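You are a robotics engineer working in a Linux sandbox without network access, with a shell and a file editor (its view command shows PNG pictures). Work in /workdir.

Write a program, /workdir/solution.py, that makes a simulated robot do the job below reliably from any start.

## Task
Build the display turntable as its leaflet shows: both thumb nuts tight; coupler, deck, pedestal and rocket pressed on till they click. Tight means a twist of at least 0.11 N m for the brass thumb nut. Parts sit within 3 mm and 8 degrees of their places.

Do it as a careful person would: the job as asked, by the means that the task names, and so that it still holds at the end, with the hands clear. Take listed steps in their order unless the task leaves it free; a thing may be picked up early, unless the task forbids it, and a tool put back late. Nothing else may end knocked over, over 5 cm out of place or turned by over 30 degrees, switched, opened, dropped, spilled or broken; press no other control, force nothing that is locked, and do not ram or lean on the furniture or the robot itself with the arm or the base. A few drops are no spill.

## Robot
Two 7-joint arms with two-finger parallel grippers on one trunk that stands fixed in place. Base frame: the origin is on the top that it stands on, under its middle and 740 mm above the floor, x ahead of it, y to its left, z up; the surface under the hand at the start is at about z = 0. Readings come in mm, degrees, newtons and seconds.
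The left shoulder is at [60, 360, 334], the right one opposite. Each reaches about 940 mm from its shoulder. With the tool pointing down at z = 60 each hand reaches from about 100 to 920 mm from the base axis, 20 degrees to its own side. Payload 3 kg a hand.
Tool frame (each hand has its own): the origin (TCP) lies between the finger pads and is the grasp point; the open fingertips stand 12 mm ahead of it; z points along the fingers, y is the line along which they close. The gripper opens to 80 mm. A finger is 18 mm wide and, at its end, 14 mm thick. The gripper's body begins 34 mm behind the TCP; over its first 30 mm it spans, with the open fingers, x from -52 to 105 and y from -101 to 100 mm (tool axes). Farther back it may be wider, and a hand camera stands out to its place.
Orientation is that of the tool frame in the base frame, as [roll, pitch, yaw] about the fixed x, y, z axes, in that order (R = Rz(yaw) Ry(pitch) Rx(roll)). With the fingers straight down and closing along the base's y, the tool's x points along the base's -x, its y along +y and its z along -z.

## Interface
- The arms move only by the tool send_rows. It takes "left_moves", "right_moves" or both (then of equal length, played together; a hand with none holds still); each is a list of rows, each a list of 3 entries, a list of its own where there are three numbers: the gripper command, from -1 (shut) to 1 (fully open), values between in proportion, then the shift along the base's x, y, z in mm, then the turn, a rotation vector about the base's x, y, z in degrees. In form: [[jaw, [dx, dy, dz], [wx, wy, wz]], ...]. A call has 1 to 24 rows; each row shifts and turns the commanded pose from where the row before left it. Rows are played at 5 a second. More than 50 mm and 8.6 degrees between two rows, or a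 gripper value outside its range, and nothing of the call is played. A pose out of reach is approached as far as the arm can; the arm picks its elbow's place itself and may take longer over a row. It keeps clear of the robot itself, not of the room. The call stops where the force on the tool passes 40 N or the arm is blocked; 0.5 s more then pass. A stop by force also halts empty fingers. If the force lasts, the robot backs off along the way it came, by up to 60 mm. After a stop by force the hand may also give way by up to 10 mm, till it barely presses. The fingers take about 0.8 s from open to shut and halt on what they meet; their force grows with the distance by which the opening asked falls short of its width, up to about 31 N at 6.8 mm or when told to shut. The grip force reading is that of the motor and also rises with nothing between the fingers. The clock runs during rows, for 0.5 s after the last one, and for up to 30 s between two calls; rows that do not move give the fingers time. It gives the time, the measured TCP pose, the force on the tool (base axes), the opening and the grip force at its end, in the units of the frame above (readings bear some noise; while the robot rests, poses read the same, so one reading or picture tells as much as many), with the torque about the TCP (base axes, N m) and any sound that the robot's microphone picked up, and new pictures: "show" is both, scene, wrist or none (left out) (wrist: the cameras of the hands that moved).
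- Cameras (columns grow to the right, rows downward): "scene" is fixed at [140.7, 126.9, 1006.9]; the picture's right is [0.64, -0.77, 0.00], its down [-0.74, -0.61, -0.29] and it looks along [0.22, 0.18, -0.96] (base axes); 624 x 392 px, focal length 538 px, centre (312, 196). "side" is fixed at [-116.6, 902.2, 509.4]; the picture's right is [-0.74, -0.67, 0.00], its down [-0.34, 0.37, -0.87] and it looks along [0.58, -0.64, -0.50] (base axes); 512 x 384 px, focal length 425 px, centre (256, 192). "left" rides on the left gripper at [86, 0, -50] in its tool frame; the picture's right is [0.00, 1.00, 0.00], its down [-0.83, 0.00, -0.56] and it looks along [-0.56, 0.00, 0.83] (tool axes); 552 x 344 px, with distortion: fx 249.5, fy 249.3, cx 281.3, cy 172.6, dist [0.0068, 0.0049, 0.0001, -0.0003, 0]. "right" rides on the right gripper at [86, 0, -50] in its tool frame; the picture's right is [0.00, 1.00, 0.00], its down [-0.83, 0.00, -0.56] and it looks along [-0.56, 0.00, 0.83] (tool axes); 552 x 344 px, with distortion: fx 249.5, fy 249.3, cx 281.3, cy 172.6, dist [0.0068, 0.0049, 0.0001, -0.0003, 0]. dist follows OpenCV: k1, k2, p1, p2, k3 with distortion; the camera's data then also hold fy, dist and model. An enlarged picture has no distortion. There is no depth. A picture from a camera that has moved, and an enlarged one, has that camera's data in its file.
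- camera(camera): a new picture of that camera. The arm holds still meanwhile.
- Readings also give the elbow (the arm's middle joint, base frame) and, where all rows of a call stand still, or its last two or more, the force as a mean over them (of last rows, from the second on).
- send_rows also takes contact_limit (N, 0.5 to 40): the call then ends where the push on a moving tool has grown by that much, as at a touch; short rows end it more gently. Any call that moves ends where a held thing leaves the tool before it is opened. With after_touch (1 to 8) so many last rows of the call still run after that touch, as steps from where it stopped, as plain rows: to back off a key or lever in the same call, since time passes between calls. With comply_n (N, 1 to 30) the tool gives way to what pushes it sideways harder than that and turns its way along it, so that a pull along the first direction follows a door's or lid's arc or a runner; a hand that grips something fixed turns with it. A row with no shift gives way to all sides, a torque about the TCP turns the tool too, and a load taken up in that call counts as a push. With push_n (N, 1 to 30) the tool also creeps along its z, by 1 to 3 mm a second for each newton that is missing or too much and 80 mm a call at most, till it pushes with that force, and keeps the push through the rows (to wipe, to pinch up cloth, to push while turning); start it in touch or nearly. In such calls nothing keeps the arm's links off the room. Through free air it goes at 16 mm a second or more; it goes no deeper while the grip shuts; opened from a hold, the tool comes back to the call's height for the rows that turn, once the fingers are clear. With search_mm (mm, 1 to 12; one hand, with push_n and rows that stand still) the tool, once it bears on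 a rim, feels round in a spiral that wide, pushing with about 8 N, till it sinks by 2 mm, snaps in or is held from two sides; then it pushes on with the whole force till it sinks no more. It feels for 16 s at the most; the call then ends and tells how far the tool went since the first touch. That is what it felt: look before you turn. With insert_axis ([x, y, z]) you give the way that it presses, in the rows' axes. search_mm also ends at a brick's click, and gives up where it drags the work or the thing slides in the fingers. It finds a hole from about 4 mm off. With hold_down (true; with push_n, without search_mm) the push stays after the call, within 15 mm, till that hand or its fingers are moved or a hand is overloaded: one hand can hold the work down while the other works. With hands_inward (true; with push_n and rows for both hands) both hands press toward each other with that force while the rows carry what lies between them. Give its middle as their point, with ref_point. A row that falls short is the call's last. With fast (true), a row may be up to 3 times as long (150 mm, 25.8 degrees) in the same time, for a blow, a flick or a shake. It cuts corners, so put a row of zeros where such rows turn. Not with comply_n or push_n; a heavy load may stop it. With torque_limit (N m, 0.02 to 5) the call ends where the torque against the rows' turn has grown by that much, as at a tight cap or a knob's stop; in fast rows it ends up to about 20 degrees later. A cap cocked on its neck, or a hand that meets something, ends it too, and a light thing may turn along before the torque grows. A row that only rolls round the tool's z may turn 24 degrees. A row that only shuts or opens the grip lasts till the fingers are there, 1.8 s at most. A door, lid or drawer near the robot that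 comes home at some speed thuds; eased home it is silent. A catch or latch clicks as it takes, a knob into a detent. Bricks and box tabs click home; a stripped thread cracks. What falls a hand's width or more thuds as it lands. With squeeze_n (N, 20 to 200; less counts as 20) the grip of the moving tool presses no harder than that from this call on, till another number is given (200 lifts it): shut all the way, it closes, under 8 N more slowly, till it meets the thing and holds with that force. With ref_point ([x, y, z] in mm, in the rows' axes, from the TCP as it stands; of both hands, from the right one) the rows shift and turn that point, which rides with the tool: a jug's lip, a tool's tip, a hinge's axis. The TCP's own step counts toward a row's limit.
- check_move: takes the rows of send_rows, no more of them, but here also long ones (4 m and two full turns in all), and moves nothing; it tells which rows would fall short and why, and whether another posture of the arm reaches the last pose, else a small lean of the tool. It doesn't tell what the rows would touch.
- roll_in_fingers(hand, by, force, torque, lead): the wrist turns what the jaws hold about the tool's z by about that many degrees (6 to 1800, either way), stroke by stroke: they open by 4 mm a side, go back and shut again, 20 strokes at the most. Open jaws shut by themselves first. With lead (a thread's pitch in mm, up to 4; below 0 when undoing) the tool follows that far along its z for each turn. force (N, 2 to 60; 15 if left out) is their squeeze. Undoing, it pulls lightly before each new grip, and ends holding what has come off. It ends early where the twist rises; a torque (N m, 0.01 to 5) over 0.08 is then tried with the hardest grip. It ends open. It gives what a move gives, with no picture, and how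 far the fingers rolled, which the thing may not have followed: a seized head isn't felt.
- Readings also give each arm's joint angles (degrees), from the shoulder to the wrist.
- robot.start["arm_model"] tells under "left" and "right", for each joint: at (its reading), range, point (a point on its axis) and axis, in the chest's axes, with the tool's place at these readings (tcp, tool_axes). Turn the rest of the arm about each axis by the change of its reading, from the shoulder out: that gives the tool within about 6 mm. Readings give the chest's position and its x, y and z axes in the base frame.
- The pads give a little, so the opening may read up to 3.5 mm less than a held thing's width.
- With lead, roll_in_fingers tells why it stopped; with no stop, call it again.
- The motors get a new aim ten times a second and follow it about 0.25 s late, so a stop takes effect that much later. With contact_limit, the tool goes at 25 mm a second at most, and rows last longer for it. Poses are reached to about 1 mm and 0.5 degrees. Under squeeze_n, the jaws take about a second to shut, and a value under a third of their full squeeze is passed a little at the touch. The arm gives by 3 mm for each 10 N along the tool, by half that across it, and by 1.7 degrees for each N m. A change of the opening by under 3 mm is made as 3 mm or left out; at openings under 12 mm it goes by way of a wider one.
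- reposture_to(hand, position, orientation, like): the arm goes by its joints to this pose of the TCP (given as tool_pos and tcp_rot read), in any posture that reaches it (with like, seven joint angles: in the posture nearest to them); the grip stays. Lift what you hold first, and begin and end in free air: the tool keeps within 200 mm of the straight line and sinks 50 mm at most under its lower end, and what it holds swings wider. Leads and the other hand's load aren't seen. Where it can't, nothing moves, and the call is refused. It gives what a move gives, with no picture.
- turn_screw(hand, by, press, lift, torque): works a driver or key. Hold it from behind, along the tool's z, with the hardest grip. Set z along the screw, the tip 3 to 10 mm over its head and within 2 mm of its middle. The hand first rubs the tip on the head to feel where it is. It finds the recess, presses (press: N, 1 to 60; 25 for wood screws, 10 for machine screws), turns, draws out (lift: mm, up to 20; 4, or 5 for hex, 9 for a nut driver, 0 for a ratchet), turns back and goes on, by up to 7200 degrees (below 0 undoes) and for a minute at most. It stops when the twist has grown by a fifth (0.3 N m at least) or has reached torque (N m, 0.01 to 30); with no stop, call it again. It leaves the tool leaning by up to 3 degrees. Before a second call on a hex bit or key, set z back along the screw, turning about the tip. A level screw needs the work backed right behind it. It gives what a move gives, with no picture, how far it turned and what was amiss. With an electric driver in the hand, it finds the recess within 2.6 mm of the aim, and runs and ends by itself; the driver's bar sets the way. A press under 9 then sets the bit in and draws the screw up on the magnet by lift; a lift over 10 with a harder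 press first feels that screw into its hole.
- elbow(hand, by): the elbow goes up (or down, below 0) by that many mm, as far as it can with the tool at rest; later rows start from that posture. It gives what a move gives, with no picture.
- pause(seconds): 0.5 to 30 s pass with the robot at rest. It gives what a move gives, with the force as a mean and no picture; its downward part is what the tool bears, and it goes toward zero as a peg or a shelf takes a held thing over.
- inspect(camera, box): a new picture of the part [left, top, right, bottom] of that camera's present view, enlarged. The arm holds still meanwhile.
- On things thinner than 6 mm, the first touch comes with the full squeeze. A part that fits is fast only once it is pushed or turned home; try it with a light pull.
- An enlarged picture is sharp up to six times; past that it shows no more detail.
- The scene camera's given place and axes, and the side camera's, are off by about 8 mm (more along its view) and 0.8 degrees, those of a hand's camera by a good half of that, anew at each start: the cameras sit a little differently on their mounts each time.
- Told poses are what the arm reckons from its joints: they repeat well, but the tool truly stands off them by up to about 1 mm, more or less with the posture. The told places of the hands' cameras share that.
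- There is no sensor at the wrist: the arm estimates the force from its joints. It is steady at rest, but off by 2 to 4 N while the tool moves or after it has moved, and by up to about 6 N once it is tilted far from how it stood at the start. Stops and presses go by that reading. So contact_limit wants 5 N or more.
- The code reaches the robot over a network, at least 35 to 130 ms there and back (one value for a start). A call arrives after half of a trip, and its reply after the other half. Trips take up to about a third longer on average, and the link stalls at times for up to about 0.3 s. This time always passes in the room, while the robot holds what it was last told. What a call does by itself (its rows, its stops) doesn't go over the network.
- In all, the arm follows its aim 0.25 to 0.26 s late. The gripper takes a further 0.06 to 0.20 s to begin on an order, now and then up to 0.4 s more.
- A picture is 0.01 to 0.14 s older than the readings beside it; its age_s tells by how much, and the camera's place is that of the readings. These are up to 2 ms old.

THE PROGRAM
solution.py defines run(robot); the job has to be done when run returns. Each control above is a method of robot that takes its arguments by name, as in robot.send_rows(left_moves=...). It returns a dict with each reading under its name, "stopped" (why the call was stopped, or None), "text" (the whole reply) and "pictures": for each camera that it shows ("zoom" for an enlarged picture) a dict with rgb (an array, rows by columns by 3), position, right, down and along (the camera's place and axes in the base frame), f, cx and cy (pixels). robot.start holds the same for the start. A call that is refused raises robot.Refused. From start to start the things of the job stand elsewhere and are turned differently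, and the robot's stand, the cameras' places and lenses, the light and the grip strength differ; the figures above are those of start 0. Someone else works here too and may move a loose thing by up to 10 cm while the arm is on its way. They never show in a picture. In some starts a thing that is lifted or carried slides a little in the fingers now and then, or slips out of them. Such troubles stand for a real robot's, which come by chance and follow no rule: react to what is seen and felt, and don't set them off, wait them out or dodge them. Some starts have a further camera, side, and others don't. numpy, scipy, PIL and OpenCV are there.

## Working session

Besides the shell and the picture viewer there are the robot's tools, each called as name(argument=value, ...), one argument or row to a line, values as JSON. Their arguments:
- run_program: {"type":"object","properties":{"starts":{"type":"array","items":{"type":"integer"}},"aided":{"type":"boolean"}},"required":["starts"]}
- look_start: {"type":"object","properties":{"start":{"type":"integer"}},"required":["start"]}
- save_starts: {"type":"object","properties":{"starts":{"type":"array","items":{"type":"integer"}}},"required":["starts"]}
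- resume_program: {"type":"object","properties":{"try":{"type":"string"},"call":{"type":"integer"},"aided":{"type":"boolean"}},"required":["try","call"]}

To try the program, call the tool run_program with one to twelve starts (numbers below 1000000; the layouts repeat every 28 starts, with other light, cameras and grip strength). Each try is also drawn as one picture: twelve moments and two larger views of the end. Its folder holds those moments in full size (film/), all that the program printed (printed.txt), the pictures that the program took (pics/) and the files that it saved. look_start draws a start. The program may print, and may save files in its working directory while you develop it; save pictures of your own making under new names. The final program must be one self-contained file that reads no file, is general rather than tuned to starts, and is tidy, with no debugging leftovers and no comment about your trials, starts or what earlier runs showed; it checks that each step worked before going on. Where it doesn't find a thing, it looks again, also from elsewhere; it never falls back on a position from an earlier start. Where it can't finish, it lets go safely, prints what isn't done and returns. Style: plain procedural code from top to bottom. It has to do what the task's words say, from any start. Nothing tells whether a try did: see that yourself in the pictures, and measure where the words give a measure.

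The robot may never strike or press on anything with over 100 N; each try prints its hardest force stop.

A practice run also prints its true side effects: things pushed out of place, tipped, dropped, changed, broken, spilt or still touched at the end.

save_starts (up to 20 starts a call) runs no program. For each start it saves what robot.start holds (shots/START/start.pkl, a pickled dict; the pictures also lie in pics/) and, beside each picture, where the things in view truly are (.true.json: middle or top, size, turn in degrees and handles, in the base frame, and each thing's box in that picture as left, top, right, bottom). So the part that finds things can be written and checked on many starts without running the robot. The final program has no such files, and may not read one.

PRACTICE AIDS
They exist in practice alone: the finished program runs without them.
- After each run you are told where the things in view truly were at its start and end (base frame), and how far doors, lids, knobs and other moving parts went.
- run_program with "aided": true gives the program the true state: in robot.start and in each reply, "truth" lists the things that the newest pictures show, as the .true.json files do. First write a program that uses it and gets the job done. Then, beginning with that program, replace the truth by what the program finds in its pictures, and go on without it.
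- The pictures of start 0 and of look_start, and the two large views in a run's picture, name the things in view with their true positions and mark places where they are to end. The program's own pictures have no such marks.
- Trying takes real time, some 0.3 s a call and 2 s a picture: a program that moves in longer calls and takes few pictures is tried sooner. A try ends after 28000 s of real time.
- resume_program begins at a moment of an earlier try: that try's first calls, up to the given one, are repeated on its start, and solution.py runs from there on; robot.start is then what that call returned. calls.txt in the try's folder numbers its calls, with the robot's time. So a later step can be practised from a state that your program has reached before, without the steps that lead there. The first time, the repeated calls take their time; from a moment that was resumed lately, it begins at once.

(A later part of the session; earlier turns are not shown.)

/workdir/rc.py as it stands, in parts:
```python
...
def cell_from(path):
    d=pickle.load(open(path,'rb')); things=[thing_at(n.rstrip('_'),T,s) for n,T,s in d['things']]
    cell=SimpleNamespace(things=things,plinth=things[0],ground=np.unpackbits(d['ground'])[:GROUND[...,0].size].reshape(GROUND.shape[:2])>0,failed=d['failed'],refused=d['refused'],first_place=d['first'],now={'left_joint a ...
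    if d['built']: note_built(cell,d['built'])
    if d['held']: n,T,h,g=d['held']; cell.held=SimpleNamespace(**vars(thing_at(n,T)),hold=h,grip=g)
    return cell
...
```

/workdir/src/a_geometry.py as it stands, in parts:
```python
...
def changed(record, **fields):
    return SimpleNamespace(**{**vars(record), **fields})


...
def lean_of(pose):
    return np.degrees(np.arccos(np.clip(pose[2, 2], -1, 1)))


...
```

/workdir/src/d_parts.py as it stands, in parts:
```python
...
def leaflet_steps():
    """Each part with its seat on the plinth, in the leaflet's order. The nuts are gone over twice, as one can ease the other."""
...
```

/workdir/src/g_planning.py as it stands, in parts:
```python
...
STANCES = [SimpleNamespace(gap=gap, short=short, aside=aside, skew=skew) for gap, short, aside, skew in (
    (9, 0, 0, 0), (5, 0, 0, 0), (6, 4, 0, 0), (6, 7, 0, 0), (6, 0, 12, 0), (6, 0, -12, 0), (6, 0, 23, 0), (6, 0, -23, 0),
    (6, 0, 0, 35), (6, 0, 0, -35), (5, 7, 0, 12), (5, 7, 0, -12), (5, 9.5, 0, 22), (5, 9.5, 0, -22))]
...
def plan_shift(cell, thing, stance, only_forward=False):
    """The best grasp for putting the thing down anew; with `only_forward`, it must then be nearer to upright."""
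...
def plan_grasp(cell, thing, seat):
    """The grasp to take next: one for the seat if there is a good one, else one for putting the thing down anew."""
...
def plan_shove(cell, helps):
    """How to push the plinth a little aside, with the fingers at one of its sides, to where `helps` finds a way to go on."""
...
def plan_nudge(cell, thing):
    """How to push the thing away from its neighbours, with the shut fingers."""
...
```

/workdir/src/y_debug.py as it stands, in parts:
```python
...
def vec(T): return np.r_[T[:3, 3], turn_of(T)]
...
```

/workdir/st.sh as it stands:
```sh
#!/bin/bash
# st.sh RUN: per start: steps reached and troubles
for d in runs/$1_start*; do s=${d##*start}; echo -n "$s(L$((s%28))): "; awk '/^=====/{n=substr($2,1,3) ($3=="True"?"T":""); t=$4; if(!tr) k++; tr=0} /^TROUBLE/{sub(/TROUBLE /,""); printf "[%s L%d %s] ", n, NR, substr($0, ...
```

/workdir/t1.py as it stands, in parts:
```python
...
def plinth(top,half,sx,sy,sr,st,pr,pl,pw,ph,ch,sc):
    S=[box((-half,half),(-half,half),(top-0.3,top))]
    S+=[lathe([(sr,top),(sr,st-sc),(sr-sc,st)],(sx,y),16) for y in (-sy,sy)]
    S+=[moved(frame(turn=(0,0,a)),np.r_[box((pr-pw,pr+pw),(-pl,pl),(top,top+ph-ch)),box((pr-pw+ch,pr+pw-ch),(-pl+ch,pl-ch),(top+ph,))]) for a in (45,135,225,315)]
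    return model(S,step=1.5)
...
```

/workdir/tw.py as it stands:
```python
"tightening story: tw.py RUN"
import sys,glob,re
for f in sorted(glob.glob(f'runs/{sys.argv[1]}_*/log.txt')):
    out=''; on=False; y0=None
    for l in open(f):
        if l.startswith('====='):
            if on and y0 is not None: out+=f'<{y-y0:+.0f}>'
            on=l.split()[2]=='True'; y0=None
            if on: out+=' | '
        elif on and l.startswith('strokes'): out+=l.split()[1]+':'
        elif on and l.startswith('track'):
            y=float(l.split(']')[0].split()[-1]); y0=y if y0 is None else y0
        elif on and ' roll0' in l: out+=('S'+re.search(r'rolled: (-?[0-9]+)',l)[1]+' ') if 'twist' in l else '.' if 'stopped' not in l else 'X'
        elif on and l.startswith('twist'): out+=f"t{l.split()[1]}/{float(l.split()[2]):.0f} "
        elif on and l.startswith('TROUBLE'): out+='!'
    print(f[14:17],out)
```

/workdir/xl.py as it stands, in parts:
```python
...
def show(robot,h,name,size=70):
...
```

run_program(
  starts=[356,357,358,359,360,361,362,363,364,365,366,367],
)

```text
start 356: the program ran to its end; ended at 1947 s after 1181 calls; force stops 0; side effects: none; picture: runs/048_start356/film.png
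truly, at the start (base frame, mm): square turntable plinth middle [320.0, 164.0, 28.0], turned -94.0 degrees; teal gear motor middle [297.0, 346.0, 18.0], turned -90.0 degrees; nylon spacer middle [489.0, 348.0, 10.0], turned 45.0 degrees; nylon spacer middle [465.0, 397.0, 10.0], turned -137.0 degrees; roller post middle [561.0, 428.0, 21.0], turned -45.0 degrees; roller post middle [437.0, 357.0, 21.0], turned -120.0 degrees; roller post middle [483.0, 441.0, 21.0], turned 41.0 degrees; roller post middle [491.0, 118.0, 21.0], turned 119.0 degrees; brass thumb nut middle [383.0, 295.0, 9.0], turned -175.0 degrees; brass thumb nut middle [451.0, 315.0, 7.0], turned 4.0 degrees; cross coupler middle [193.0, 361.0, 13.0], turned 119.0 degrees; round card deck middle [196.0, -49.0, 10.0], turned 0.0 degrees; round pedestal middle [461.0, 225.0, 21.0], turned -172.0 degrees; model rocket middle [406.0, -69.0, 15.0], turned 81.0 degrees; turntable leaflet middle [634.0, 170.0, 133.0], turned -90.0 degrees; white patch lead middle [461.0, -222.0, 3.0]
truly, at the end (base frame, mm): square turntable plinth middle [319.0, 161.0, 28.0], turned -99.0 degrees; teal gear motor middle [315.0, 136.0, 46.0], turned -99.0 degrees; nylon spacer middle [349.0, 143.0, 37.0], turned 8.0 degrees; nylon spacer middle [286.0, 153.0, 37.0], turned -162.0 degrees; roller post middle [265.0, 121.0, 48.0], turned 125.0 degrees; roller post middle [280.0, 216.0, 48.0], turned 36.0 degrees; roller post middle [374.0, 201.0, 48.0], turned -54.0 degrees; roller post middle [359.0, 106.0, 48.0], turned 36.0 degrees; brass thumb nut middle [286.0, 152.0, 55.0], turned -92.0 degrees; brass thumb nut middle [348.0, 142.0, 55.0], turned -8.0 degrees; cross coupler middle [319.0, 161.0, 68.0], turned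 -99.0 degrees; round card deck middle [319.0, 161.0, 79.0], turned 111.0 degrees; round pedestal middle [319.0, 161.0, 93.0], turned 178.0 degrees; model rocket middle [319.0, 161.0, 146.0], turned -9.0 degrees; turntable leaflet middle [634.0, 170.0, 133.0], turned -90.0 degrees; motor test rig middle [350.0, -520.0, 30.0], turned -90.0 degrees
The turntable is built.

start 357: the program ran to its end; ended at 1453 s after 988 calls; force stops 0; side effects: none; picture: runs/048_start357/film.png
truly, at the start (base frame, mm): square turntable plinth middle [340.0, 170.0, 28.0], turned -90.0 degrees; teal gear motor middle [309.0, 319.0, 18.0], turned -89.0 degrees; nylon spacer middle [389.0, 46.0, 10.0], turned -134.0 degrees; nylon spacer middle [313.0, 379.0, 10.0], turned 169.0 degrees; roller post middle [481.0, 352.0, 21.0], turned 70.0 degrees; roller post middle [471.0, 308.0, 21.0], turned 106.0 degrees; roller post middle [375.0, 290.0, 21.0], turned 164.0 degrees; roller post middle [444.0, 441.0, 21.0], turned -137.0 degrees; brass thumb nut middle [233.0, 336.0, 7.0], turned -17.0 degrees; brass thumb nut middle [469.0, 192.0, 7.0], turned -34.0 degrees; cross coupler middle [180.0, 424.0, 13.0], turned -113.0 degrees; round card deck middle [238.0, -31.0, 10.0], turned 95.0 degrees; round pedestal middle [478.0, 70.0, 21.0], turned -64.0 degrees; model rocket middle [426.0, -22.0, 15.0], turned -52.0 degrees; turntable leaflet middle [634.0, 170.0, 133.0], turned -90.0 degrees; pin rack middle [390.0, 375.0, 7.0], turned -90.0 degrees
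truly, at the end (base frame, mm): square turntable plinth middle [338.0, 169.0, 28.0], turned -92.0 degrees; teal gear motor middle [338.0, 143.0, 46.0], turned -92.0 degrees; nylon spacer middle [306.0, 157.0, 37.0], turned -56.0 degrees; roller post middle [384.0, 119.0, 48.0], turned 42.0 degrees; roller post middle [293.0, 219.0, 48.0], turned -137.0 degrees; roller post middle [388.0, 215.0, 48.0], turned 132.0 degrees; roller post middle [289.0, 122.0, 48.0], turned 133.0 degrees; brass thumb nut middle [306.0, 156.0, 55.0], turned 44.0 degrees; brass thumb nut middle [369.0, 154.0, 55.0], turned -60.0 degrees; cross coupler middle [339.0, 169.0, 68.0], turned -2.0 degrees; round card deck middle [339.0, 169.0, 79.0], turned 123.0 degrees; round pedestal middle [339.0, 169.0, 93.0], turned -51.0 degrees; model rocket middle [339.0, 169.0, 146.0], turned -3.0 degrees; turntable leaflet middle [634.0, 170.0, 133.0], turned -90.0 degrees; motor test rig middle [350.0, -520.0, 30.0], turned -90.0 degrees; wiring chart middle [634.0, -520.0, 133.0], turned -90.0 degrees
The turntable is built.

start 358: the program ran to its end; ended at 5888 s after 2490 calls; force stops 0; side effects: none; picture: runs/048_start358/film.png
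truly, at the start (base frame, mm): square turntable plinth middle [339.0, 192.0, 28.0], turned -88.0 degrees; teal gear motor middle [304.0, 415.0, 18.0], turned 15.0 degrees; nylon spacer middle [501.0, 212.0, 10.0], turned -48.0 degrees; nylon spacer middle [342.0, 332.0, 10.0], turned -166.0 degrees; roller post middle [160.0, 313.0, 21.0], turned 178.0 degrees; roller post middle [457.0, 235.0, 21.0], turned 3.0 degrees; roller post middle [497.0, 248.0, 21.0], turned 141.0 degrees; roller post middle [454.0, 369.0, 21.0], turned 165.0 degrees; brass thumb nut middle [477.0, 328.0, 7.0], turned -48.0 degrees; brass thumb nut middle [491.0, 140.0, 7.0], turned -98.0 degrees; cross coupler middle [479.0, 463.0, 13.0], turned -93.0 degrees; round card deck middle [155.0, -8.0, 10.0], turned 86.0 degrees; round pedestal middle [285.0, -101.0, 21.0], turned 23.0 degrees; model rocket middle [429.0, -14.0, 15.0], turned 99.0 degrees; wiring chart middle [634.0, -520.0, 133.0], turned -90.0 degrees; pin rack middle [390.0, 375.0, 7.0], turned -90.0 degrees
truly, at the end (base frame, mm): square turntable plinth middle [340.0, 192.0, 28.0], turned -92.0 degrees; teal gear motor middle [339.0, 167.0, 46.0], turned -92.0 degrees; nylon spacer middle [371.0, 177.0, 37.0], turned -72.0 degrees; nylon spacer middle [308.0, 179.0, 37.0], turned -33.0 degrees; roller post middle [160.0, 313.0, 21.0], turned 178.0 degrees; roller post middle [390.0, 239.0, 48.0], turned 134.0 degrees; roller post middle [294.0, 242.0, 48.0], turned -137.0 degrees; roller post middle [386.0, 142.0, 48.0], turned 43.0 degrees; brass thumb nut middle [308.0, 179.0, 55.0], turned -56.0 degrees; brass thumb nut middle [371.0, 177.0, 55.0], turned -134.0 degrees; cross coupler middle [479.0, 463.0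, 13.0], turned -93.0 degrees; round card deck middle [155.0, -8.0, 10.0], turned 86.0 degrees; round pedestal middle [285.0, -101.0, 21.0], turned 23.0 degrees; model rocket middle [429.0, -14.0, 15.0], turned 99.0 degrees; turntable leaflet middle [634.0, 170.0, 133.0], turned -90.0 degrees; motor test rig middle [350.0, -520.0, 30.0], turned -90.0 degrees
Trouble: no post is to be seen where the hand could take it.
Trouble: no post is to be seen where the hand could take it.
Trouble: no post is to be seen where the hand could take it.
Trouble: no post is to be seen where the hand could take it.
Trouble: no post is to be seen where the hand could take it.
Trouble: no post is to be seen where the hand could take it.
Trouble: no post is to be seen where the hand could take it.
Trouble: no post is to be seen where the hand could take it.
Not done: post, coupler, deck, pedestal, rocket.

start 359: the program ran to its end; ended at 2246 s after 1291 calls; force stops 0; side effects: none; picture: runs/048_start359/film.png
truly, at the start (base frame, mm): square turntable plinth middle [340.0, 170.0, 28.0], turned -90.0 degrees; teal gear motor middle [282.0, 317.0, 18.0], turned -97.0 degrees; nylon spacer middle [438.0, 313.0, 10.0], turned 0.0 degrees; nylon spacer middle [478.0, 344.0, 10.0], turned 4.0 degrees; roller post middle [472.0, 263.0, 21.0], turned -44.0 degrees; roller post middle [214.0, 388.0, 21.0], turned -110.0 degrees; roller post middle [498.0, 201.0, 21.0], turned 86.0 degrees; roller post middle [466.0, -54.0, 21.0], turned 112.0 degrees; brass thumb nut middle [485.0, 376.0, 7.0], turned 98.0 degrees; brass thumb nut middle [182.0, 236.0, 7.0], turned -150.0 degrees; cross coupler middle [309.0, 428.0, 13.0], turned 161.0 degrees; round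 card deck middle [283.0, -61.0, 10.0], turned -101.0 degrees; round pedestal middle [456.0, -127.0, 21.0], turned -91.0 degrees; model rocket middle [477.0, 107.0, 15.0], turned 47.0 degrees; turntable leaflet middle [634.0, 170.0, 133.0], turned -90.0 degrees; pin rack middle [390.0, 375.0, 7.0], turned -90.0 degrees
truly, at the end (base frame, mm): square turntable plinth middle [337.0, 171.0, 28.0], turned -102.0 degrees; teal gear motor middle [331.0, 146.0, 46.0], turned -102.0 degrees; nylon spacer middle [365.0, 151.0, 37.0], turned -25.0 degrees; nylon spacer middle [303.0, 164.0, 37.0], turned 8.0 degrees; roller post middle [300.0, 228.0, 48.0], turned 33.0 degrees; roller post middle [394.0, 208.0, 48.0], turned -57.0 degrees; roller post middle [374.0, 114.0, 48.0], turned 33.0 degrees; roller post middle [280.0, 134.0, 48.0], turned 123.0 degrees; brass thumb nut middle [365.0, 151.0, 55.0], turned 47.0 degrees; brass thumb nut middle [303.0, 164.0, 55.0], turned -140.0 degrees; cross coupler middle [337.0, 171.0, 68.0], turned -12.0 degrees; round card deck middle [337.0, 171.0, 79.0], turned -98.0 degrees; round pedestal middle [337.0, 171.0, 93.0], turned -76.0 degrees; model rocket middle [337.0, 171.0, 146.0], turned 79.0 degrees; turntable leaflet middle [634.0, 170.0, 133.0], turned -90.0 degrees; motor test rig middle [350.0, -520.0, 30.0], turned -90.0 degrees
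Trouble: the nut has not come tight.
The turntable is built.

start 360: the program ran to its end; ended at 1488 s after 1016 calls; force stops 0; side effects: none; picture: runs/048_start360/film.png
truly, at the start (base frame, mm): square turntable plinth middle [340.0, 170.0, 28.0], turned -90.0 degrees; teal gear motor middle [251.0, 347.0, 18.0], turned -112.0 degrees; nylon spacer middle [495.0, 144.0, 10.0], turned 132.0 degrees; nylon spacer middle [513.0, 375.0, 10.0], turned -24.0 degrees; roller post middle [468.0, 253.0, 21.0], turned 103.0 degrees; roller post middle [487.0, 188.0, 21.0], turned 37.0 degrees; roller post middle [510.0, 241.0, 21.0], turned -100.0 degrees; roller post middle [418.0, 51.0, 21.0], turned 23.0 degrees; brass thumb nut middle [460.0, 317.0, 7.0], turned 101.0 degrees; brass thumb nut middle [161.0, 229.0, 7.0], turned 61.0 degrees; cross coupler middle [285.0, 464.0, 13.0], turned 54.0 degrees; round card deck middle [245.0, -43.0, 10.0], turned 88.0 degrees; round pedestal middle [379.0, -51.0, 21.0], turned -24.0 degrees; model rocket middle [522.0, -142.0, 15.0], turned 100.0 degrees; pin rack middle [390.0, 375.0, 7.0], turned -90.0 degrees; turntable leaflet middle [634.0, 170.0, 133.0], turned -90.0 degrees
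truly, at the end (base frame, mm): square turntable plinth middle [341.0, 169.0, 28.0], turned -94.0 degrees; teal gear motor middle [339.0, 144.0, 46.0], turned -94.0 degrees; nylon spacer middle [372.0, 153.0, 37.0], turned 124.0 degrees; nylon spacer middle [309.0, 158.0, 37.0], turned -26.0 degrees; roller post middle [392.0, 214.0, 48.0], turned 131.0 degrees; roller post middle [296.0, 220.0, 48.0], turned -139.0 degrees; roller post middle [386.0, 118.0, 48.0], turned -139.0 degrees; roller post middle [290.0, 124.0, 48.0], turned 131.0 degrees; brass thumb nut middle [308.0, 157.0, 55.0], turned 110.0 degrees; brass thumb nut middle [371.0, 153.0, 55.0], turned -114.0 degrees; cross coupler middle [341.0, 169.0, 68.0], turned -94.0 degrees; round card deck middle [341.0, 169.0, 79.0], turned 144.0 degrees; round pedestal middle [341.0, 169.0, 93.0], turned -13.0 degrees; model rocket middle [341.0, 169.0, 146.0], turned -4.0 degrees; turntable leaflet middle [634.0, 170.0, 133.0], turned -90.0 degrees; motor test rig middle [350.0, -520.0, 30.0], turned -90.0 degrees
The turntable is built.

start 361: the program ran to its end; ended at 1217 s after 838 calls; force stops 0; side effects: none; picture: runs/048_start361/film.png
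truly, at the start (base frame, mm): square turntable plinth middle [344.0, 468.0, 28.0], turned -91.0 degrees; teal gear motor middle [319.0, 616.0, 18.0], turned -92.0 degrees; nylon spacer middle [492.0, 647.0, 10.0], turned 144.0 degrees; nylon spacer middle [207.0, 603.0, 10.0], turned 58.0 degrees; roller post middle [125.0, 620.0, 21.0], turned 33.0 degrees; roller post middle [487.0, 580.0, 21.0], turned 163.0 degrees; roller post middle [467.0, 463.0, 21.0], turned 15.0 degrees; roller post middle [477.0, 733.0, 21.0], turned 37.0 degrees; brass thumb nut middle [438.0, 623.0, 7.0], turned 126.0 degrees; brass thumb nut middle [485.0, 355.0, 7.0], turned -53.0 degrees; cross coupler middle [156.0, 715.0, 13.0], turned 92.0 degrees; round card deck middle [308.0, 240.0, 10.0], turned -93.0 degrees; round pedestal middle [547.0, 162.0, 21.0], turned -66.0 degrees; model rocket middle [457.0, 207.0, 44.0], turned -77.0 degrees; white patch lead middle [461.0, 78.0, 3.0]; white banana plug middle [482.0, -18.0, 6.0], turned 0.0 degrees
truly, at the end (base frame, mm): square turntable plinth middle [344.0, 464.0, 28.0], turned -98.0 degrees; teal gear motor middle [341.0, 439.0, 46.0], turned -98.0 degrees; nylon spacer middle [374.0, 446.0, 37.0], turned 135.0 degrees; nylon spacer middle [311.0, 455.0, 37.0], turned 20.0 degrees; roller post middle [290.0, 424.0, 48.0], turned 127.0 degrees; roller post middle [399.0, 505.0, 48.0], turned 125.0 degrees; roller post middle [385.0, 410.0, 48.0], turned 36.0 degrees; roller post middle [304.0, 519.0, 48.0], turned -143.0 degrees; brass thumb nut middle [373.0, 446.0, 55.0], turned 65.0 degrees; brass thumb nut middle [311.0, 455.0, 55.0], turned 159.0 degrees; cross coupler middle [344.0, 464.0, 68.0], turned 81.0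 degrees; round card deck middle [344.0, 464.0, 79.0], turned -176.0 degrees; round pedestal middle [344.0, 464.0, 93.0], turned 30.0 degrees; model rocket middle [344.0, 464.0, 146.0], turned -98.0 degrees; blue patch lead middle [373.0, 78.0, 3.0]; white patch lead middle [461.0, 78.0, 3.0]
The turntable is built.

start 362: the program ran to its end; ended at 1233 s after 890 calls; force stops 0; side effects: none; picture: runs/048_start362/film.png
truly, at the start (base frame, mm): square turntable plinth middle [290.0, 120.0, 28.0], turned -90.0 degrees; teal gear motor middle [204.0, 287.0, 18.0], turned -74.0 degrees; nylon spacer middle [426.0, 386.0, 10.0], turned 93.0 degrees; nylon spacer middle [385.0, 270.0, 10.0], turned -149.0 degrees; roller post middle [378.0, 380.0, 21.0], turned -93.0 degrees; roller post middle [422.0, 168.0, 21.0], turned -78.0 degrees; roller post middle [445.0, 37.0, 21.0], turned -68.0 degrees; roller post middle [411.0, 74.0, 21.0], turned -83.0 degrees; brass thumb nut middle [364.0, 2.0, 7.0], turned -84.0 degrees; brass thumb nut middle [426.0, 332.0, 7.0], turned -22.0 degrees; cross coupler middle [229.0, 405.0, 13.0], turned -153.0 degrees; round card deck middle [211.0, -76.0, 10.0], turned 93.0 degrees; round pedestal middle [391.0, -66.0, 21.0], turned 81.0 degrees; model rocket middle [419.0, -149.0, 15.0], turned -7.0 degrees; turntable leaflet middle [584.0, 120.0, 133.0], turned -90.0 degrees; pin rack middle [340.0, 325.0, 7.0], turned -90.0 degrees
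truly, at the end (base frame, mm): square turntable plinth middle [289.0, 120.0, 28.0], turned -91.0 degrees; teal gear motor middle [289.0, 94.0, 46.0], turned -91.0 degrees; nylon spacer middle [258.0, 106.0, 37.0], turned 64.0 degrees; nylon spacer middle [321.0, 105.0, 37.0], turned -180.0 degrees; roller post middle [240.0, 73.0, 48.0], turned 134.0 degrees; roller post middle [337.0, 71.0, 48.0], turned -136.0 degrees; roller post middle [242.0, 169.0, 48.0], turned 44.0 degrees; roller post middle [339.0, 167.0, 48.0], turned -46.0 degrees; brass thumb nut middle [321.0, 105.0, 55.0], turned -53.0 degrees; cross coupler middle [290.0, 120.0, 68.0], turned 179.0 degrees; round card deck middle [290.0, 120.0, 79.0], turned 123.0 degrees; round pedestal middle [290.0, 120.0, 93.0], turned 110.0 degrees; model rocket middle [290.0, 120.0, 146.0], turned -1.0 degrees; turntable leaflet middle [584.0, 120.0, 133.0], turned -90.0 degrees; wiring chart middle [584.0, -570.0, 133.0], turned -90.0 degrees; pin rack middle [340.0, 325.0, 7.0], turned -90.0 degrees
The turntable is built.

start 363: the program ran to its end; ended at 2018 s after 1240 calls; force stops 0; side effects: none; picture: runs/048_start363/film.png
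truly, at the start (base frame, mm): square turntable plinth middle [290.0, 120.0, 28.0], turned -90.0 degrees; teal gear motor middle [193.0, 274.0, 18.0], turned -102.0 degrees; nylon spacer middle [418.0, 20.0, 10.0], turned 82.0 degrees; nylon spacer middle [292.0, 239.0, 10.0], turned 47.0 degrees; roller post middle [420.0, 354.0, 21.0], turned -14.0 degrees; roller post middle [386.0, 254.0, 21.0], turned 131.0 degrees; roller post middle [288.0, 285.0, 21.0], turned 73.0 degrees; roller post middle [411.0, 86.0, 21.0], turned 170.0 degrees; brass thumb nut middle [436.0, 215.0, 7.0], turned -41.0 degrees; brass thumb nut middle [273.0, 331.0, 7.0], turned -161.0 degrees; cross coupler middle [223.0, 417.0, 13.0], turned 62.0 degrees; round card deck middle [273.0, -104.0, 10.0], turned -72.0 degrees; round pedestal middle [440.0, -39.0, 21.0], turned 48.0 degrees; model rocket middle [434.0, 148.0, 15.0], turned 21.0 degrees; turntable leaflet middle [584.0, 120.0, 133.0], turned -90.0 degrees; pin rack middle [340.0, 325.0, 7.0], turned -90.0 degrees
truly, at the end (base frame, mm): square turntable plinth middle [290.0, 122.0, 28.0], turned -94.0 degrees; teal gear motor middle [288.0, 96.0, 46.0], turned -94.0 degrees; nylon spacer middle [257.0, 110.0, 37.0], turned 78.0 degrees; nylon spacer middle [320.0, 106.0, 37.0], turned 164.0 degrees; roller post middle [245.0, 173.0, 48.0], turned 41.0 degrees; roller post middle [335.0, 71.0, 48.0], turned 42.0 degrees; roller post middle [340.0, 167.0, 48.0], turned 132.0 degrees; roller post middle [239.0, 77.0, 48.0], turned -48.0 degrees; brass thumb nut middle [320.0, 106.0, 55.0], turned -81.0 degrees; brass thumb nut middle [257.0, 110.0, 55.0], turned -50.0 degrees; cross coupler middle [290.0, 122.0, 68.0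], turned 86.0 degrees; round card deck middle [290.0, 122.0, 79.0], turned -75.0 degrees; round pedestal middle [290.0, 122.0, 93.0], turned 45.0 degrees; model rocket middle [290.0, 122.0, 146.0], turned -97.0 degrees; turntable leaflet middle [584.0, 120.0, 133.0], turned -90.0 degrees; wiring chart middle [584.0, -570.0, 133.0], turned -90.0 degrees
Trouble: the post has slipped out of the fingers.
Trouble: the fingers have not closed on the post as they should.
Trouble: the coupler has slipped out of the fingers.
The turntable is built.

start 364: the program ran to its end; ended at 1453 s after 985 calls; force stops 0; side effects: none; picture: runs/048_start364/film.png
truly, at the start (base frame, mm): square turntable plinth middle [332.0, 261.0, 28.0], turned -92.0 degrees; teal gear motor middle [295.0, 414.0, 18.0], turned -90.0 degrees; nylon spacer middle [469.0, 552.0, 10.0], turned 31.0 degrees; nylon spacer middle [475.0, 485.0, 10.0], turned -8.0 degrees; roller post middle [450.0, 336.0, 21.0], turned 97.0 degrees; roller post middle [493.0, 404.0, 21.0], turned -63.0 degrees; roller post middle [517.0, 515.0, 21.0], turned 80.0 degrees; roller post middle [462.0, 281.0, 21.0], turned -166.0 degrees; brass thumb nut middle [448.0, 423.0, 7.0], turned -144.0 degrees; brass thumb nut middle [338.0, 487.0, 7.0], turned 136.0 degrees; cross coupler middle [150.0, 502.0, 13.0], turned 68.0 degrees; round card deck middle [353.0, 38.0, 10.0], turned -79.0 degrees; round pedestal middle [472.0, 229.0, 21.0], turned -166.0 degrees; model rocket middle [523.0, 0.0, 13.0], turned 60.0 degrees; turntable leaflet middle [634.0, 270.0, 133.0], turned -90.0 degrees; pin rack middle [390.0, 475.0, 7.0], turned -90.0 degrees
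truly, at the end (base frame, mm): square turntable plinth middle [335.0, 256.0, 28.0], turned -102.0 degrees; teal gear motor middle [330.0, 231.0, 46.0], turned -102.0 degrees; nylon spacer middle [301.0, 249.0, 37.0], turned 123.0 degrees; nylon spacer middle [362.0, 236.0, 37.0], turned -20.0 degrees; roller post middle [392.0, 294.0, 48.0], turned 123.0 degrees; roller post middle [373.0, 199.0, 48.0], turned -146.0 degrees; roller post middle [278.0, 219.0, 48.0], turned 124.0 degrees; roller post middle [298.0, 313.0, 48.0], turned 33.0 degrees; brass thumb nut middle [363.0, 236.0, 55.0], turned -162.0 degrees; brass thumb nut middle [301.0, 249.0, 55.0], turned 147.0 degrees; cross coupler middle [335.0, 256.0, 68.0], turned 78.0 degrees; round card deck middle [335.0, 256.0, 79.0], turned -1.0 degrees; round pedestal middle [335.0, 256.0, 93.0], turned -117.0 degrees; model rocket middle [335.0, 256.0, 146.0], turned -12.0 degrees; turntable leaflet middle [634.0, 270.0, 133.0], turned -90.0 degrees; motor test rig middle [350.0, -420.0, 30.0], turned -90.0 degrees
The turntable is built.

start 365: the program ran to its end; ended at 1561 s after 1016 calls; force stops 0; side effects: none; picture: runs/048_start365/film.png
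truly, at the start (base frame, mm): square turntable plinth middle [346.0, 360.0, 28.0], turned -87.0 degrees; teal gear motor middle [301.0, 520.0, 18.0], turned -101.0 degrees; nylon spacer middle [492.0, 605.0, 10.0], turned 16.0 degrees; nylon spacer middle [182.0, 264.0, 10.0], turned -3.0 degrees; roller post middle [172.0, 583.0, 21.0], turned -20.0 degrees; roller post middle [420.0, 490.0, 21.0], turned -11.0 degrees; roller post middle [496.0, 426.0, 21.0], turned 149.0 degrees; roller post middle [211.0, 479.0, 21.0], turned 44.0 degrees; brass thumb nut middle [129.0, 459.0, 7.0], turned -44.0 degrees; brass thumb nut middle [444.0, 594.0, 7.0], turned -151.0 degrees; cross coupler middle [297.0, 649.0, 13.0], turned 22.0 degrees; round card deck middle [286.0, 149.0, 10.0], turned -82.0 degrees; round pedestal middle [581.0, 152.0, 21.0], turned -65.0 degrees; model rocket middle [469.0, 92.0, 15.0], turned 92.0 degrees; white patch lead middle [461.0, -22.0, 3.0]; blue patch lead middle [373.0, -22.0, 3.0]
truly, at the end (base frame, mm): square turntable plinth middle [352.0, 357.0, 28.0], turned -101.0 degrees; teal gear motor middle [347.0, 332.0, 46.0], turned -101.0 degrees; nylon spacer middle [318.0, 350.0, 37.0], turned 111.0 degrees; nylon spacer middle [380.0, 337.0, 37.0], turned 104.0 degrees; roller post middle [296.0, 319.0, 48.0], turned -56.0 degrees; roller post middle [314.0, 413.0, 48.0], turned -146.0 degrees; roller post middle [390.0, 301.0, 48.0], turned -146.0 degrees; roller post middle [409.0, 395.0, 48.0], turned 124.0 degrees; brass thumb nut middle [319.0, 349.0, 55.0], turned -52.0 degrees; brass thumb nut middle [380.0, 337.0, 55.0], turned -159.0 degrees; cross coupler middle [352.0, 357.0, 68.0], turned -11.0 degrees; round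 card deck middle [352.0, 357.0, 79.0], turned -3.0 degrees; round pedestal middle [352.0, 357.0, 93.0], turned 28.0 degrees; model rocket middle [352.0, 357.0, 146.0], turned -11.0 degrees; motor test rig middle [350.0, -320.0, 30.0], turned -90.0 degrees; white patch lead middle [461.0, -22.0, 3.0]
The turntable is built.

start 366: the program ran to its end; ended at 1415 s after 951 calls; force stops 0; side effects: none; picture: runs/048_start366/film.png
truly, at the start (base frame, mm): square turntable plinth middle [279.0, 314.0, 28.0], turned -95.0 degrees; teal gear motor middle [245.0, 464.0, 18.0], turned -90.0 degrees; nylon spacer middle [411.0, 365.0, 10.0], turned 105.0 degrees; nylon spacer middle [425.0, 541.0, 10.0], turned 5.0 degrees; roller post middle [469.0, 560.0, 21.0], turned 65.0 degrees; roller post middle [410.0, 321.0, 21.0], turned 1.0 degrees; roller post middle [301.0, 595.0, 21.0], turned -88.0 degrees; roller post middle [463.0, 302.0, 21.0], turned -25.0 degrees; brass thumb nut middle [390.0, 449.0, 7.0], turned 155.0 degrees; brass thumb nut middle [447.0, 426.0, 7.0], turned 21.0 degrees; cross coupler middle [104.0, 487.0, 13.0], turned 44.0 degrees; round card deck middle [206.0, 89.0, 10.0], turned -93.0 degrees; round pedestal middle [422.0, 221.0, 21.0], turned -93.0 degrees; model rocket middle [429.0, 73.0, 13.0], turned -124.0 degrees; pin rack middle [340.0, 525.0, 7.0], turned -90.0 degrees; turntable leaflet middle [584.0, 320.0, 133.0], turned -90.0 degrees
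truly, at the end (base frame, mm): square turntable plinth middle [278.0, 313.0, 28.0], turned -99.0 degrees; teal gear motor middle [275.0, 288.0, 46.0], turned -99.0 degrees; nylon spacer middle [307.0, 295.0, 37.0], turned -128.0 degrees; nylon spacer middle [245.0, 304.0, 37.0], turned 145.0 degrees; roller post middle [224.0, 272.0, 48.0], turned -53.0 degrees; roller post middle [333.0, 353.0, 48.0], turned 126.0 degrees; roller post middle [238.0, 367.0, 48.0], turned -144.0 degrees; roller post middle [319.0, 258.0, 48.0], turned 36.0 degrees; brass thumb nut middle [245.0, 304.0, 55.0], turned -68.0 degrees; brass thumb nut middle [307.0, 294.0, 55.0], turned 159.0 degrees; round card deck middle [279.0, 313.0, 79.0], turned -11.0 degrees; round pedestal middle [279.0, 313.0, 93.0], turned 123.0 degrees; model rocket middle [279.0, 313.0, 146.0], turned -98.0 degrees; turntable leaflet middle [584.0, 320.0, 133.0], turned -90.0 degrees; wiring chart middle [584.0, -370.0, 133.0], turned -90.0 degrees; motor test rig middle [300.0, -370.0, 30.0], turned -90.0 degrees
The turntable is built.

start 367: the program ran to its end; ended at 1808 s after 1196 calls; force stops 0; side effects: none; picture: runs/048_start367/film.png
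truly, at the start (base frame, mm): square turntable plinth middle [338.0, 262.0, 28.0], turned -92.0 degrees; teal gear motor middle [185.0, 444.0, 18.0], turned -135.0 degrees; nylon spacer middle [265.0, 475.0, 10.0], turned -80.0 degrees; nylon spacer middle [401.0, 385.0, 10.0], turned 135.0 degrees; roller post middle [525.0, 529.0, 21.0], turned 131.0 degrees; roller post middle [486.0, 420.0, 21.0], turned 65.0 degrees; roller post middle [197.0, 283.0, 21.0], turned -55.0 degrees; roller post middle [461.0, 338.0, 21.0], turned 26.0 degrees; brass thumb nut middle [472.0, 283.0, 7.0], turned 111.0 degrees; brass thumb nut middle [468.0, 237.0, 7.0], turned 47.0 degrees; cross coupler middle [259.0, 559.0, 13.0], turned 87.0 degrees; round card deck middle [225.0, 57.0, 10.0], turned -80.0 degrees; round pedestal middle [462.0, 82.0, 21.0], turned 107.0 degrees; model rocket middle [541.0, -21.0, 15.0], turned 139.0 degrees; white patch lead middle [461.0, -122.0, 3.0]; turntable leaflet middle [634.0, 270.0, 133.0], turned -90.0 degrees
truly, at the end (base frame, mm): square turntable plinth middle [338.0, 261.0, 28.0], turned -94.0 degrees; teal gear motor middle [335.0, 236.0, 46.0], turned -94.0 degrees; nylon spacer middle [305.0, 250.0, 37.0], turned 93.0 degrees; nylon spacer middle [368.0, 245.0, 37.0], turned 115.0 degrees; roller post middle [287.0, 217.0, 48.0], turned -49.0 degrees; roller post middle [389.0, 305.0, 48.0], turned 131.0 degrees; roller post middle [382.0, 209.0, 48.0], turned -139.0 degrees; roller post middle [293.0, 312.0, 48.0], turned -139.0 degrees; brass thumb nut middle [305.0, 250.0, 55.0], turned -96.0 degrees; brass thumb nut middle [368.0, 245.0, 55.0], turned 2.0 degrees; cross coupler middle [337.0, 262.0, 68.0], turned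 -95.0 degrees; round card deck middle [337.0, 262.0, 79.0], turned -12.0 degrees; round pedestal middle [337.0, 262.0, 93.0], turned 178.0 degrees; model rocket middle [337.0, 262.0, 146.0], turned -96.0 degrees; turntable leaflet middle [634.0, 270.0, 133.0], turned -90.0 degrees; motor test rig middle [350.0, -420.0, 30.0], turned -90.0 degrees
Trouble: the motor has slipped out of the fingers.
Trouble: the fingers have not closed on the nut as they should.
The turntable is built.
```

```bash
cd /workdir; ./st.sh 048 | cut -c1-330; python tw.py 048; grep -n "^plan None\|^shove\|^make room\|^study\|^plinth \|^new post" runs/048_start358/log.txt | tr -s ' ' | cut -c1-120 | sed -n 1,34p; cat rc.py; ls runs/048_start358/cell_* | tr '\n' ' ' | sed 's#runs/048_start358/##g'
```

```text
356(L20): -> step 17 roc t1946.8 r2482
357(L21): -> step 17 roc t1452.7 r1785
358(L22): [pos L944 no post is to be seen where the hand could take it] [pos L1071 no post is to be seen where the hand could take it] [pos L1208 no post is to be seen where the hand could take it] [pos L1349 no post is to be seen where the hand could take it] [pos L1484 no post is to be seen where the hand could take it] [pos L
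Not done: post, coupler, deck, pedestal, rocket.
359(L23): [nutT L899 the nut has not come tight] -> step 17 roc t2246.1 r2899
360(L24): -> step 17 roc t1488.0 r1850
361(L25): -> step 17 roc t1217.2 r1515
362(L26): -> step 17 roc t1232.8 r1508
363(L27): [pos L708 the post has slipped out of the fingers] [pos L794 the fingers have not closed on the post as they should] [cou L1162 the coupler has slipped out of the fingers] -> step 17 roc t2018.3 r2363
364(L0): -> step 17 roc t1452.8 r1862
365(L1): -> step 17 roc t1561.0 r1957
366(L2): -> step 17 roc t1415.1 r1872
367(L3): [mot L189 the motor has slipped out of the fingers] [nut L287 the fingers have not closed on the nut as they should] -> step 17 roc t1808.5 r2231
356  | 96:....................S1 t24/0 S1 t24/-0 <-1> | 96:.......S1 t24/-0 S1 t24/0 <-4> | 96:S1 t24/-0 ..S1 t24/0 <-0> | 96:...............................S1 t24/-0 ....................S1 t24/-0 <-1>
357  | 120:......S1 t24/0 ...S1 t24/0 <-1> | 120:......S2 t24/0 ...S1 t24/0 <-0> | 96:S1 t24/0 S1 t24/0 <-0> | 96:S1 t24/0 .S1 t24/1 <-2>
358  | 96:.......S1 t24/0 S1 t24/0 <-1> | 96:......S1 t24/-0 ...S1 t24/1 <-1> | 120:S1 t24/0 S1 t24/-0 <-0> | 120:S1 t24/0 S1 t24/0 <-2>
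359  | 120:.......S2 t24/0 .........S1 t24/0 <-2> | 96:...........S1 t24/-0 S1 t24/-0 <-5> | 96:..........................................................S1 t24/1 .!<-4> | 96:S1 t24/0 S1 t24/0 <-0> | 96:S1 t24/-0 S1 t24/1 <-1>
360  | 120:......S1 t24/0 S1 t24/-0 <-1> | 96:.................S1 t24/-0 S1 t24/0 <-0> | 96:S1 t24/0 S1 t24/0 <-0> | 96:S1 t24/0 S1 t24/0 <-2>
361  | 96:......S1 t24/0 S1 t24/2 <-3> | 96:.........S1 t24/4 <-5> | 96:S1 t24/0 S1 t24/0 <-0> | 96:S1 t24/-0 S1 t24/0 <-0>
362  | 120:.....S1 t24/-0 S1 t24/0 <-1> | 120:.....S1 t24/0 S1 t24/0 <-0> | 120:S1 t24/-0 ..S1 t24/0 <-0> | 96:S1 t24/0 S1 t24/0 <-0>
363  | 120:.........S1 t24/0 S1 t24/0 <-1> | 120:......S1 t24/0 .S1 t24/1 <-3> | 96:S1 t24/0 S1 t24/0 <+0> | 96:S1 t24/-0 S1 t24/0 <-0>
364  | 96:......S1 t24/0 S1 t24/0 <-0> | 96:........S1 t24/-0 ..S1 t24/0 <-3> | 96:S1 t24/0 S1 t24/0 <-0> | 96:.S1 t24/-0 ....S1 t24/0 <-7>
365  | 96:......S1 t24/0 S0 t24/-0 <-1> | 96:.........S1 t24/1 .S1 t24/2 <-12> | 96:S1 t24/0 S1 t24/2 <-2> | 96:S1 t24/0 S1 t24/0 <-0>
366  | 96:......S1 t24/-0 S1 t24/-0 <-1> | 72:........S1 t24/-0 .S1 t24/-0 <-1> | 96:S1 t24/0 S1 t24/0 <-0> | 72:........S1 t24/-0 ....S1 t24/-0 <-1>
367  | 96:..............S1 t24/0 S1 t24/0 <-1> | 96:................S1 t24/0 .S1 t24/0 <-1> | 96:.S0 t24/0 S0 t24/0 <-0> | 96:S1 t24/0 S1 t24/0 <-0>
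13:plinth [340.15 192.44 0.12 0. -0. -88.25] [0.86, 0.85, 0.86, 0.97] T?
29:new post [496.92 247.61 20.51] lean 0 yaw -220 sure 0.55 T?
30:new post [453.72 368.35 20.51] lean 0 yaw -16 sure 0.52 T?
31:new post [456.73 235.67 20.51] lean 0 yaw -177 sure 0.51 T?
32:new post [160.35 313.23 20.51] lean 0 yaw -2 sure 0.49 T?
730:plan None post [160.35 313.23 20.51] lean 0 yaw -2 sure 0.49 
779:plan None post [160.35 313.23 20.51] lean 0 yaw -2 sure 0.49 
830:plan None post [160.35 313.23 20.51] lean 0 yaw -2 sure 0.49 
837:plinth [339.97 192.39 -0.52 0. -0. -92.3 ] [0.63, 0.64, 0.62, 0.89] T?
849:study 0.05 post [715.72 587.14 8.99] lean 102 yaw 31 sure 0.04 T?
853:study 0.09 post [726.08 699.2 10.97] lean 97 yaw 74 sure 0.07 T?
857:study 0.13 post [696.9 621.23 22.38] lean 125 yaw 9 sure 0.10 T?
863:plinth [340.12 191.99 -0.5 0. -0. -92.28] [0.63, 0.64, 0.63, 0.89] T?
870:new post [159.91 313.47 20.51] lean 0 yaw -182 sure 0.52 T?
874:study 0.78 post [159.8 313.67 20.51] lean 0 yaw -2 sure 0.62 T?
875:plan None post [159.8 313.67 20.51] lean 0 yaw -2 sure 0.62 
879:study 0.01 post [672.27 595.78 10. ] lean 90 yaw -82 sure 0.01 T?
885:plinth [339.94 192.36 -0.33 -0. -0. -92.27] [0.63, 0.64, 0.63, 0.89] T?
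892:new post [160.5 313.07 20.51] lean 0 yaw -2 sure 0.49 T?
896:study 0.72 post [160.08 313.33 20.51] lean 0 yaw -182 sure 0.57 T?
897:plan None post [160.08 313.33 20.51] lean 0 yaw -182 sure 0.57 
901:study 0.09 post [720.34 574.68 11.72] lean 85 yaw 83 sure 0.06 T?
906:study 0.18 post [550.32 179.65 20.51] lean 0 yaw -222 sure 0.10 T?
910:study 0.80 post [386.13 142.14 46.68] lean 0 yaw 43 sure 0.62 T?
917:plinth [340.06 192.2 -0.55 -0. -0. -92.19] [0.63, 0.64, 0.63, 0.89] T?
924:new post [551.04 178.99 20.51] lean 0 yaw -232 sure 0.22 T?
929:study 0.25 post [550.59 179.76 23.31] lean 7 yaw -231 sure 0.14 T?
934:study 0.06 post [743.63 528.32 10. ] lean 90 yaw -89 sure 0.04 T?
938:study 0.06 post [706.29 591.81 10.16] lean 95 yaw -18 sure 0.04 T?
943:study 0.05 post [739.43 645.76 7. ] lean 90 yaw -180 sure 0.04 T?
951:plinth [340.3 192.12 -0.31 -0. -0. -92.28] [0.64, 0.65, 0.62, 0.89] T?
958:new post [160.3 313.39 20.51] lean 0 yaw -182 sure 0.51 T?
962:study 0.77 post [160.41 313.38 20.51] lean 0 yaw -181 sure 0.60 T?
963:plan None post [160.41 313.38 20.51] lean 0 yaw -181 sure 0.60 
"rebuild a cell from a dump"
from rv import *
globals().update(load(*'abcdefghij'))
def cell_from(path):
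    d=pickle.load(open(path,'rb')); things=[thing_at(n.rstrip('_'),T,s) for n,T,s in d['things']]
    cell=SimpleNamespace(things=things,plinth=things[0],ground=np.unpackbits(d['ground'])[:GROUND[...,0].size].reshape(GROUND.shape[:2])>0,failed=d['failed'],refused=d['refused'],first_place=d['first'],now={'left_joint angles':d['joints'],'left_opening':d['opening']},held=None)
    if d['built']: note_built(cell,d['built'])
    if d['held']: n,T,h,g=d['held']; cell.held=SimpleNamespace(**vars(thing_at(n,T)),hold=h,grip=g)
    return cell
def dump_before(run,line):
    L=open(f'runs/{run}/log.txt').read().split('\n')[:line]; n=int([l for l in L if l.startswith('  #')][-1].split()[0][1:])
    return [f for f in sorted(glob.glob(f'runs/{run}/cell_*.pkl')) if int(f[-8:-4])<=n+4][-1]
SEATS={q.name:q.seat for q in leaflet_steps() if not q.turns}
cell_0032.pkl cell_0068.pkl cell_0114.pkl cell_0152.pkl cell_0194.pkl cell_0570.pkl cell_0605.pkl cell_0640.pkl cell_0676.pkl cell_0754.pkl cell_0789.pkl cell_0905.pkl cell_0931.pkl cell_1037.pkl cell_1063.pkl cell_1150.pkl cell_1185.pkl cell_1300.pkl cell_1345.pkl cell_1432.pkl cell_1476.pkl cell_1591.pkl cell_1617.pkl cell_1675.pkl cell_1728.pkl cell_1763.pkl cell_1850.pkl cell_1885.pkl cell_2001.pkl cell_2036.pkl cell_2123.pkl cell_2158.pkl cell_2245.pkl cell_2271.pkl cell_2297.pkl cell_2412.pkl cell_2456.pkl 
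```

```bash
cd /workdir; grep -l crack runs/04[678]_*/log.txt; cat > t53.py <<'E'
from rc import *
cell=cell_from('runs/048_start358/cell_0789.pkl')
print([show(t) for t in cell.things]); print([(n,s[:3,3].round()) for n,s in cell.built])
th=[t for t in cell.things if t.name=='post'][0]
seat=[q.seat for q in leaflet_steps() if q.name=='post'][3]
for label,things in (('no plinth',[t for t in cell.things if t is not cell.plinth]),):
    c=changed(cell,things=things); t=time.time()
    for k,st in enumerate(STANCES):
        g=plan_shift(c,th,st)
        if g: print(label,k,round(g.cost),vec(g.pose).round(),g.joints.round(),lean_of(g.pose).round())
    print(time.time()-t)
log=print
def helps(after):
    g=plan_grasp(after,th,seat); print('  try',vec(after.plinth.pose).round(),bool(g)); return g
print(plan_shove(cell,helps)); print(plan_nudge(cell,th))
E
export OMP_NUM_THREADS=1 OPENBLAS_NUM_THREADS=1; time python t53.py
```

```text
['plinth [340. 192.  34.] lean0 s1.00', 'leaflet [633. 170. 133.] lean0 s1.00', 'rack [390. 375.   7.] lean0 s0.73', 'deck [156.  -8.   9.] lean0 s0.70', 'pedestal [ 286. -101.   20.] lean0 s0.68', 'coupler [479. 463.  13.] lean0 s0.66', 'rocket [429. -15.  15.] lean102 s0.65', 'post [160. 313.  21.] lean0 s0.57']
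[('spacer', array([14., 32., 26.])), ('spacer', array([ 14., -32.,  26.])), ('motor', array([14.,  0., 28.])), ('nut', array([14., 32., 48.])), ('nut', array([ 14., -32.,  48.])), ('post', array([48., 48., 27.])), ('post', array([-48.,  48.,  27.])), ('post', array([-48., -48.,  27.]))]
no plinth 13 115 [ 172.  308.   28.  -25. -118.  -14.] [ 27. -13.  -3. 166.  -0.  87.   1.] 120.0
7.519187688827515
  try [377. 191.  -0.  -0.  -0. -92.] False
  try [338. 155.  -0.  -0.  -0. -92.] False
  try [303. 194.  -0.  -0.  -0. -92.] False
  try [360. 192.  -0.  -0.  -0. -92.] False
  try [339. 172.  -0.  -0.  -0. -92.] False
  try [341. 212.  -0.  -0.  -0. -92.] False
  try [320. 193.  -0.  -0.  -0. -92.] False
None
None
real	1m45.427s
user	1m45.149s
sys	0m0.084s
```

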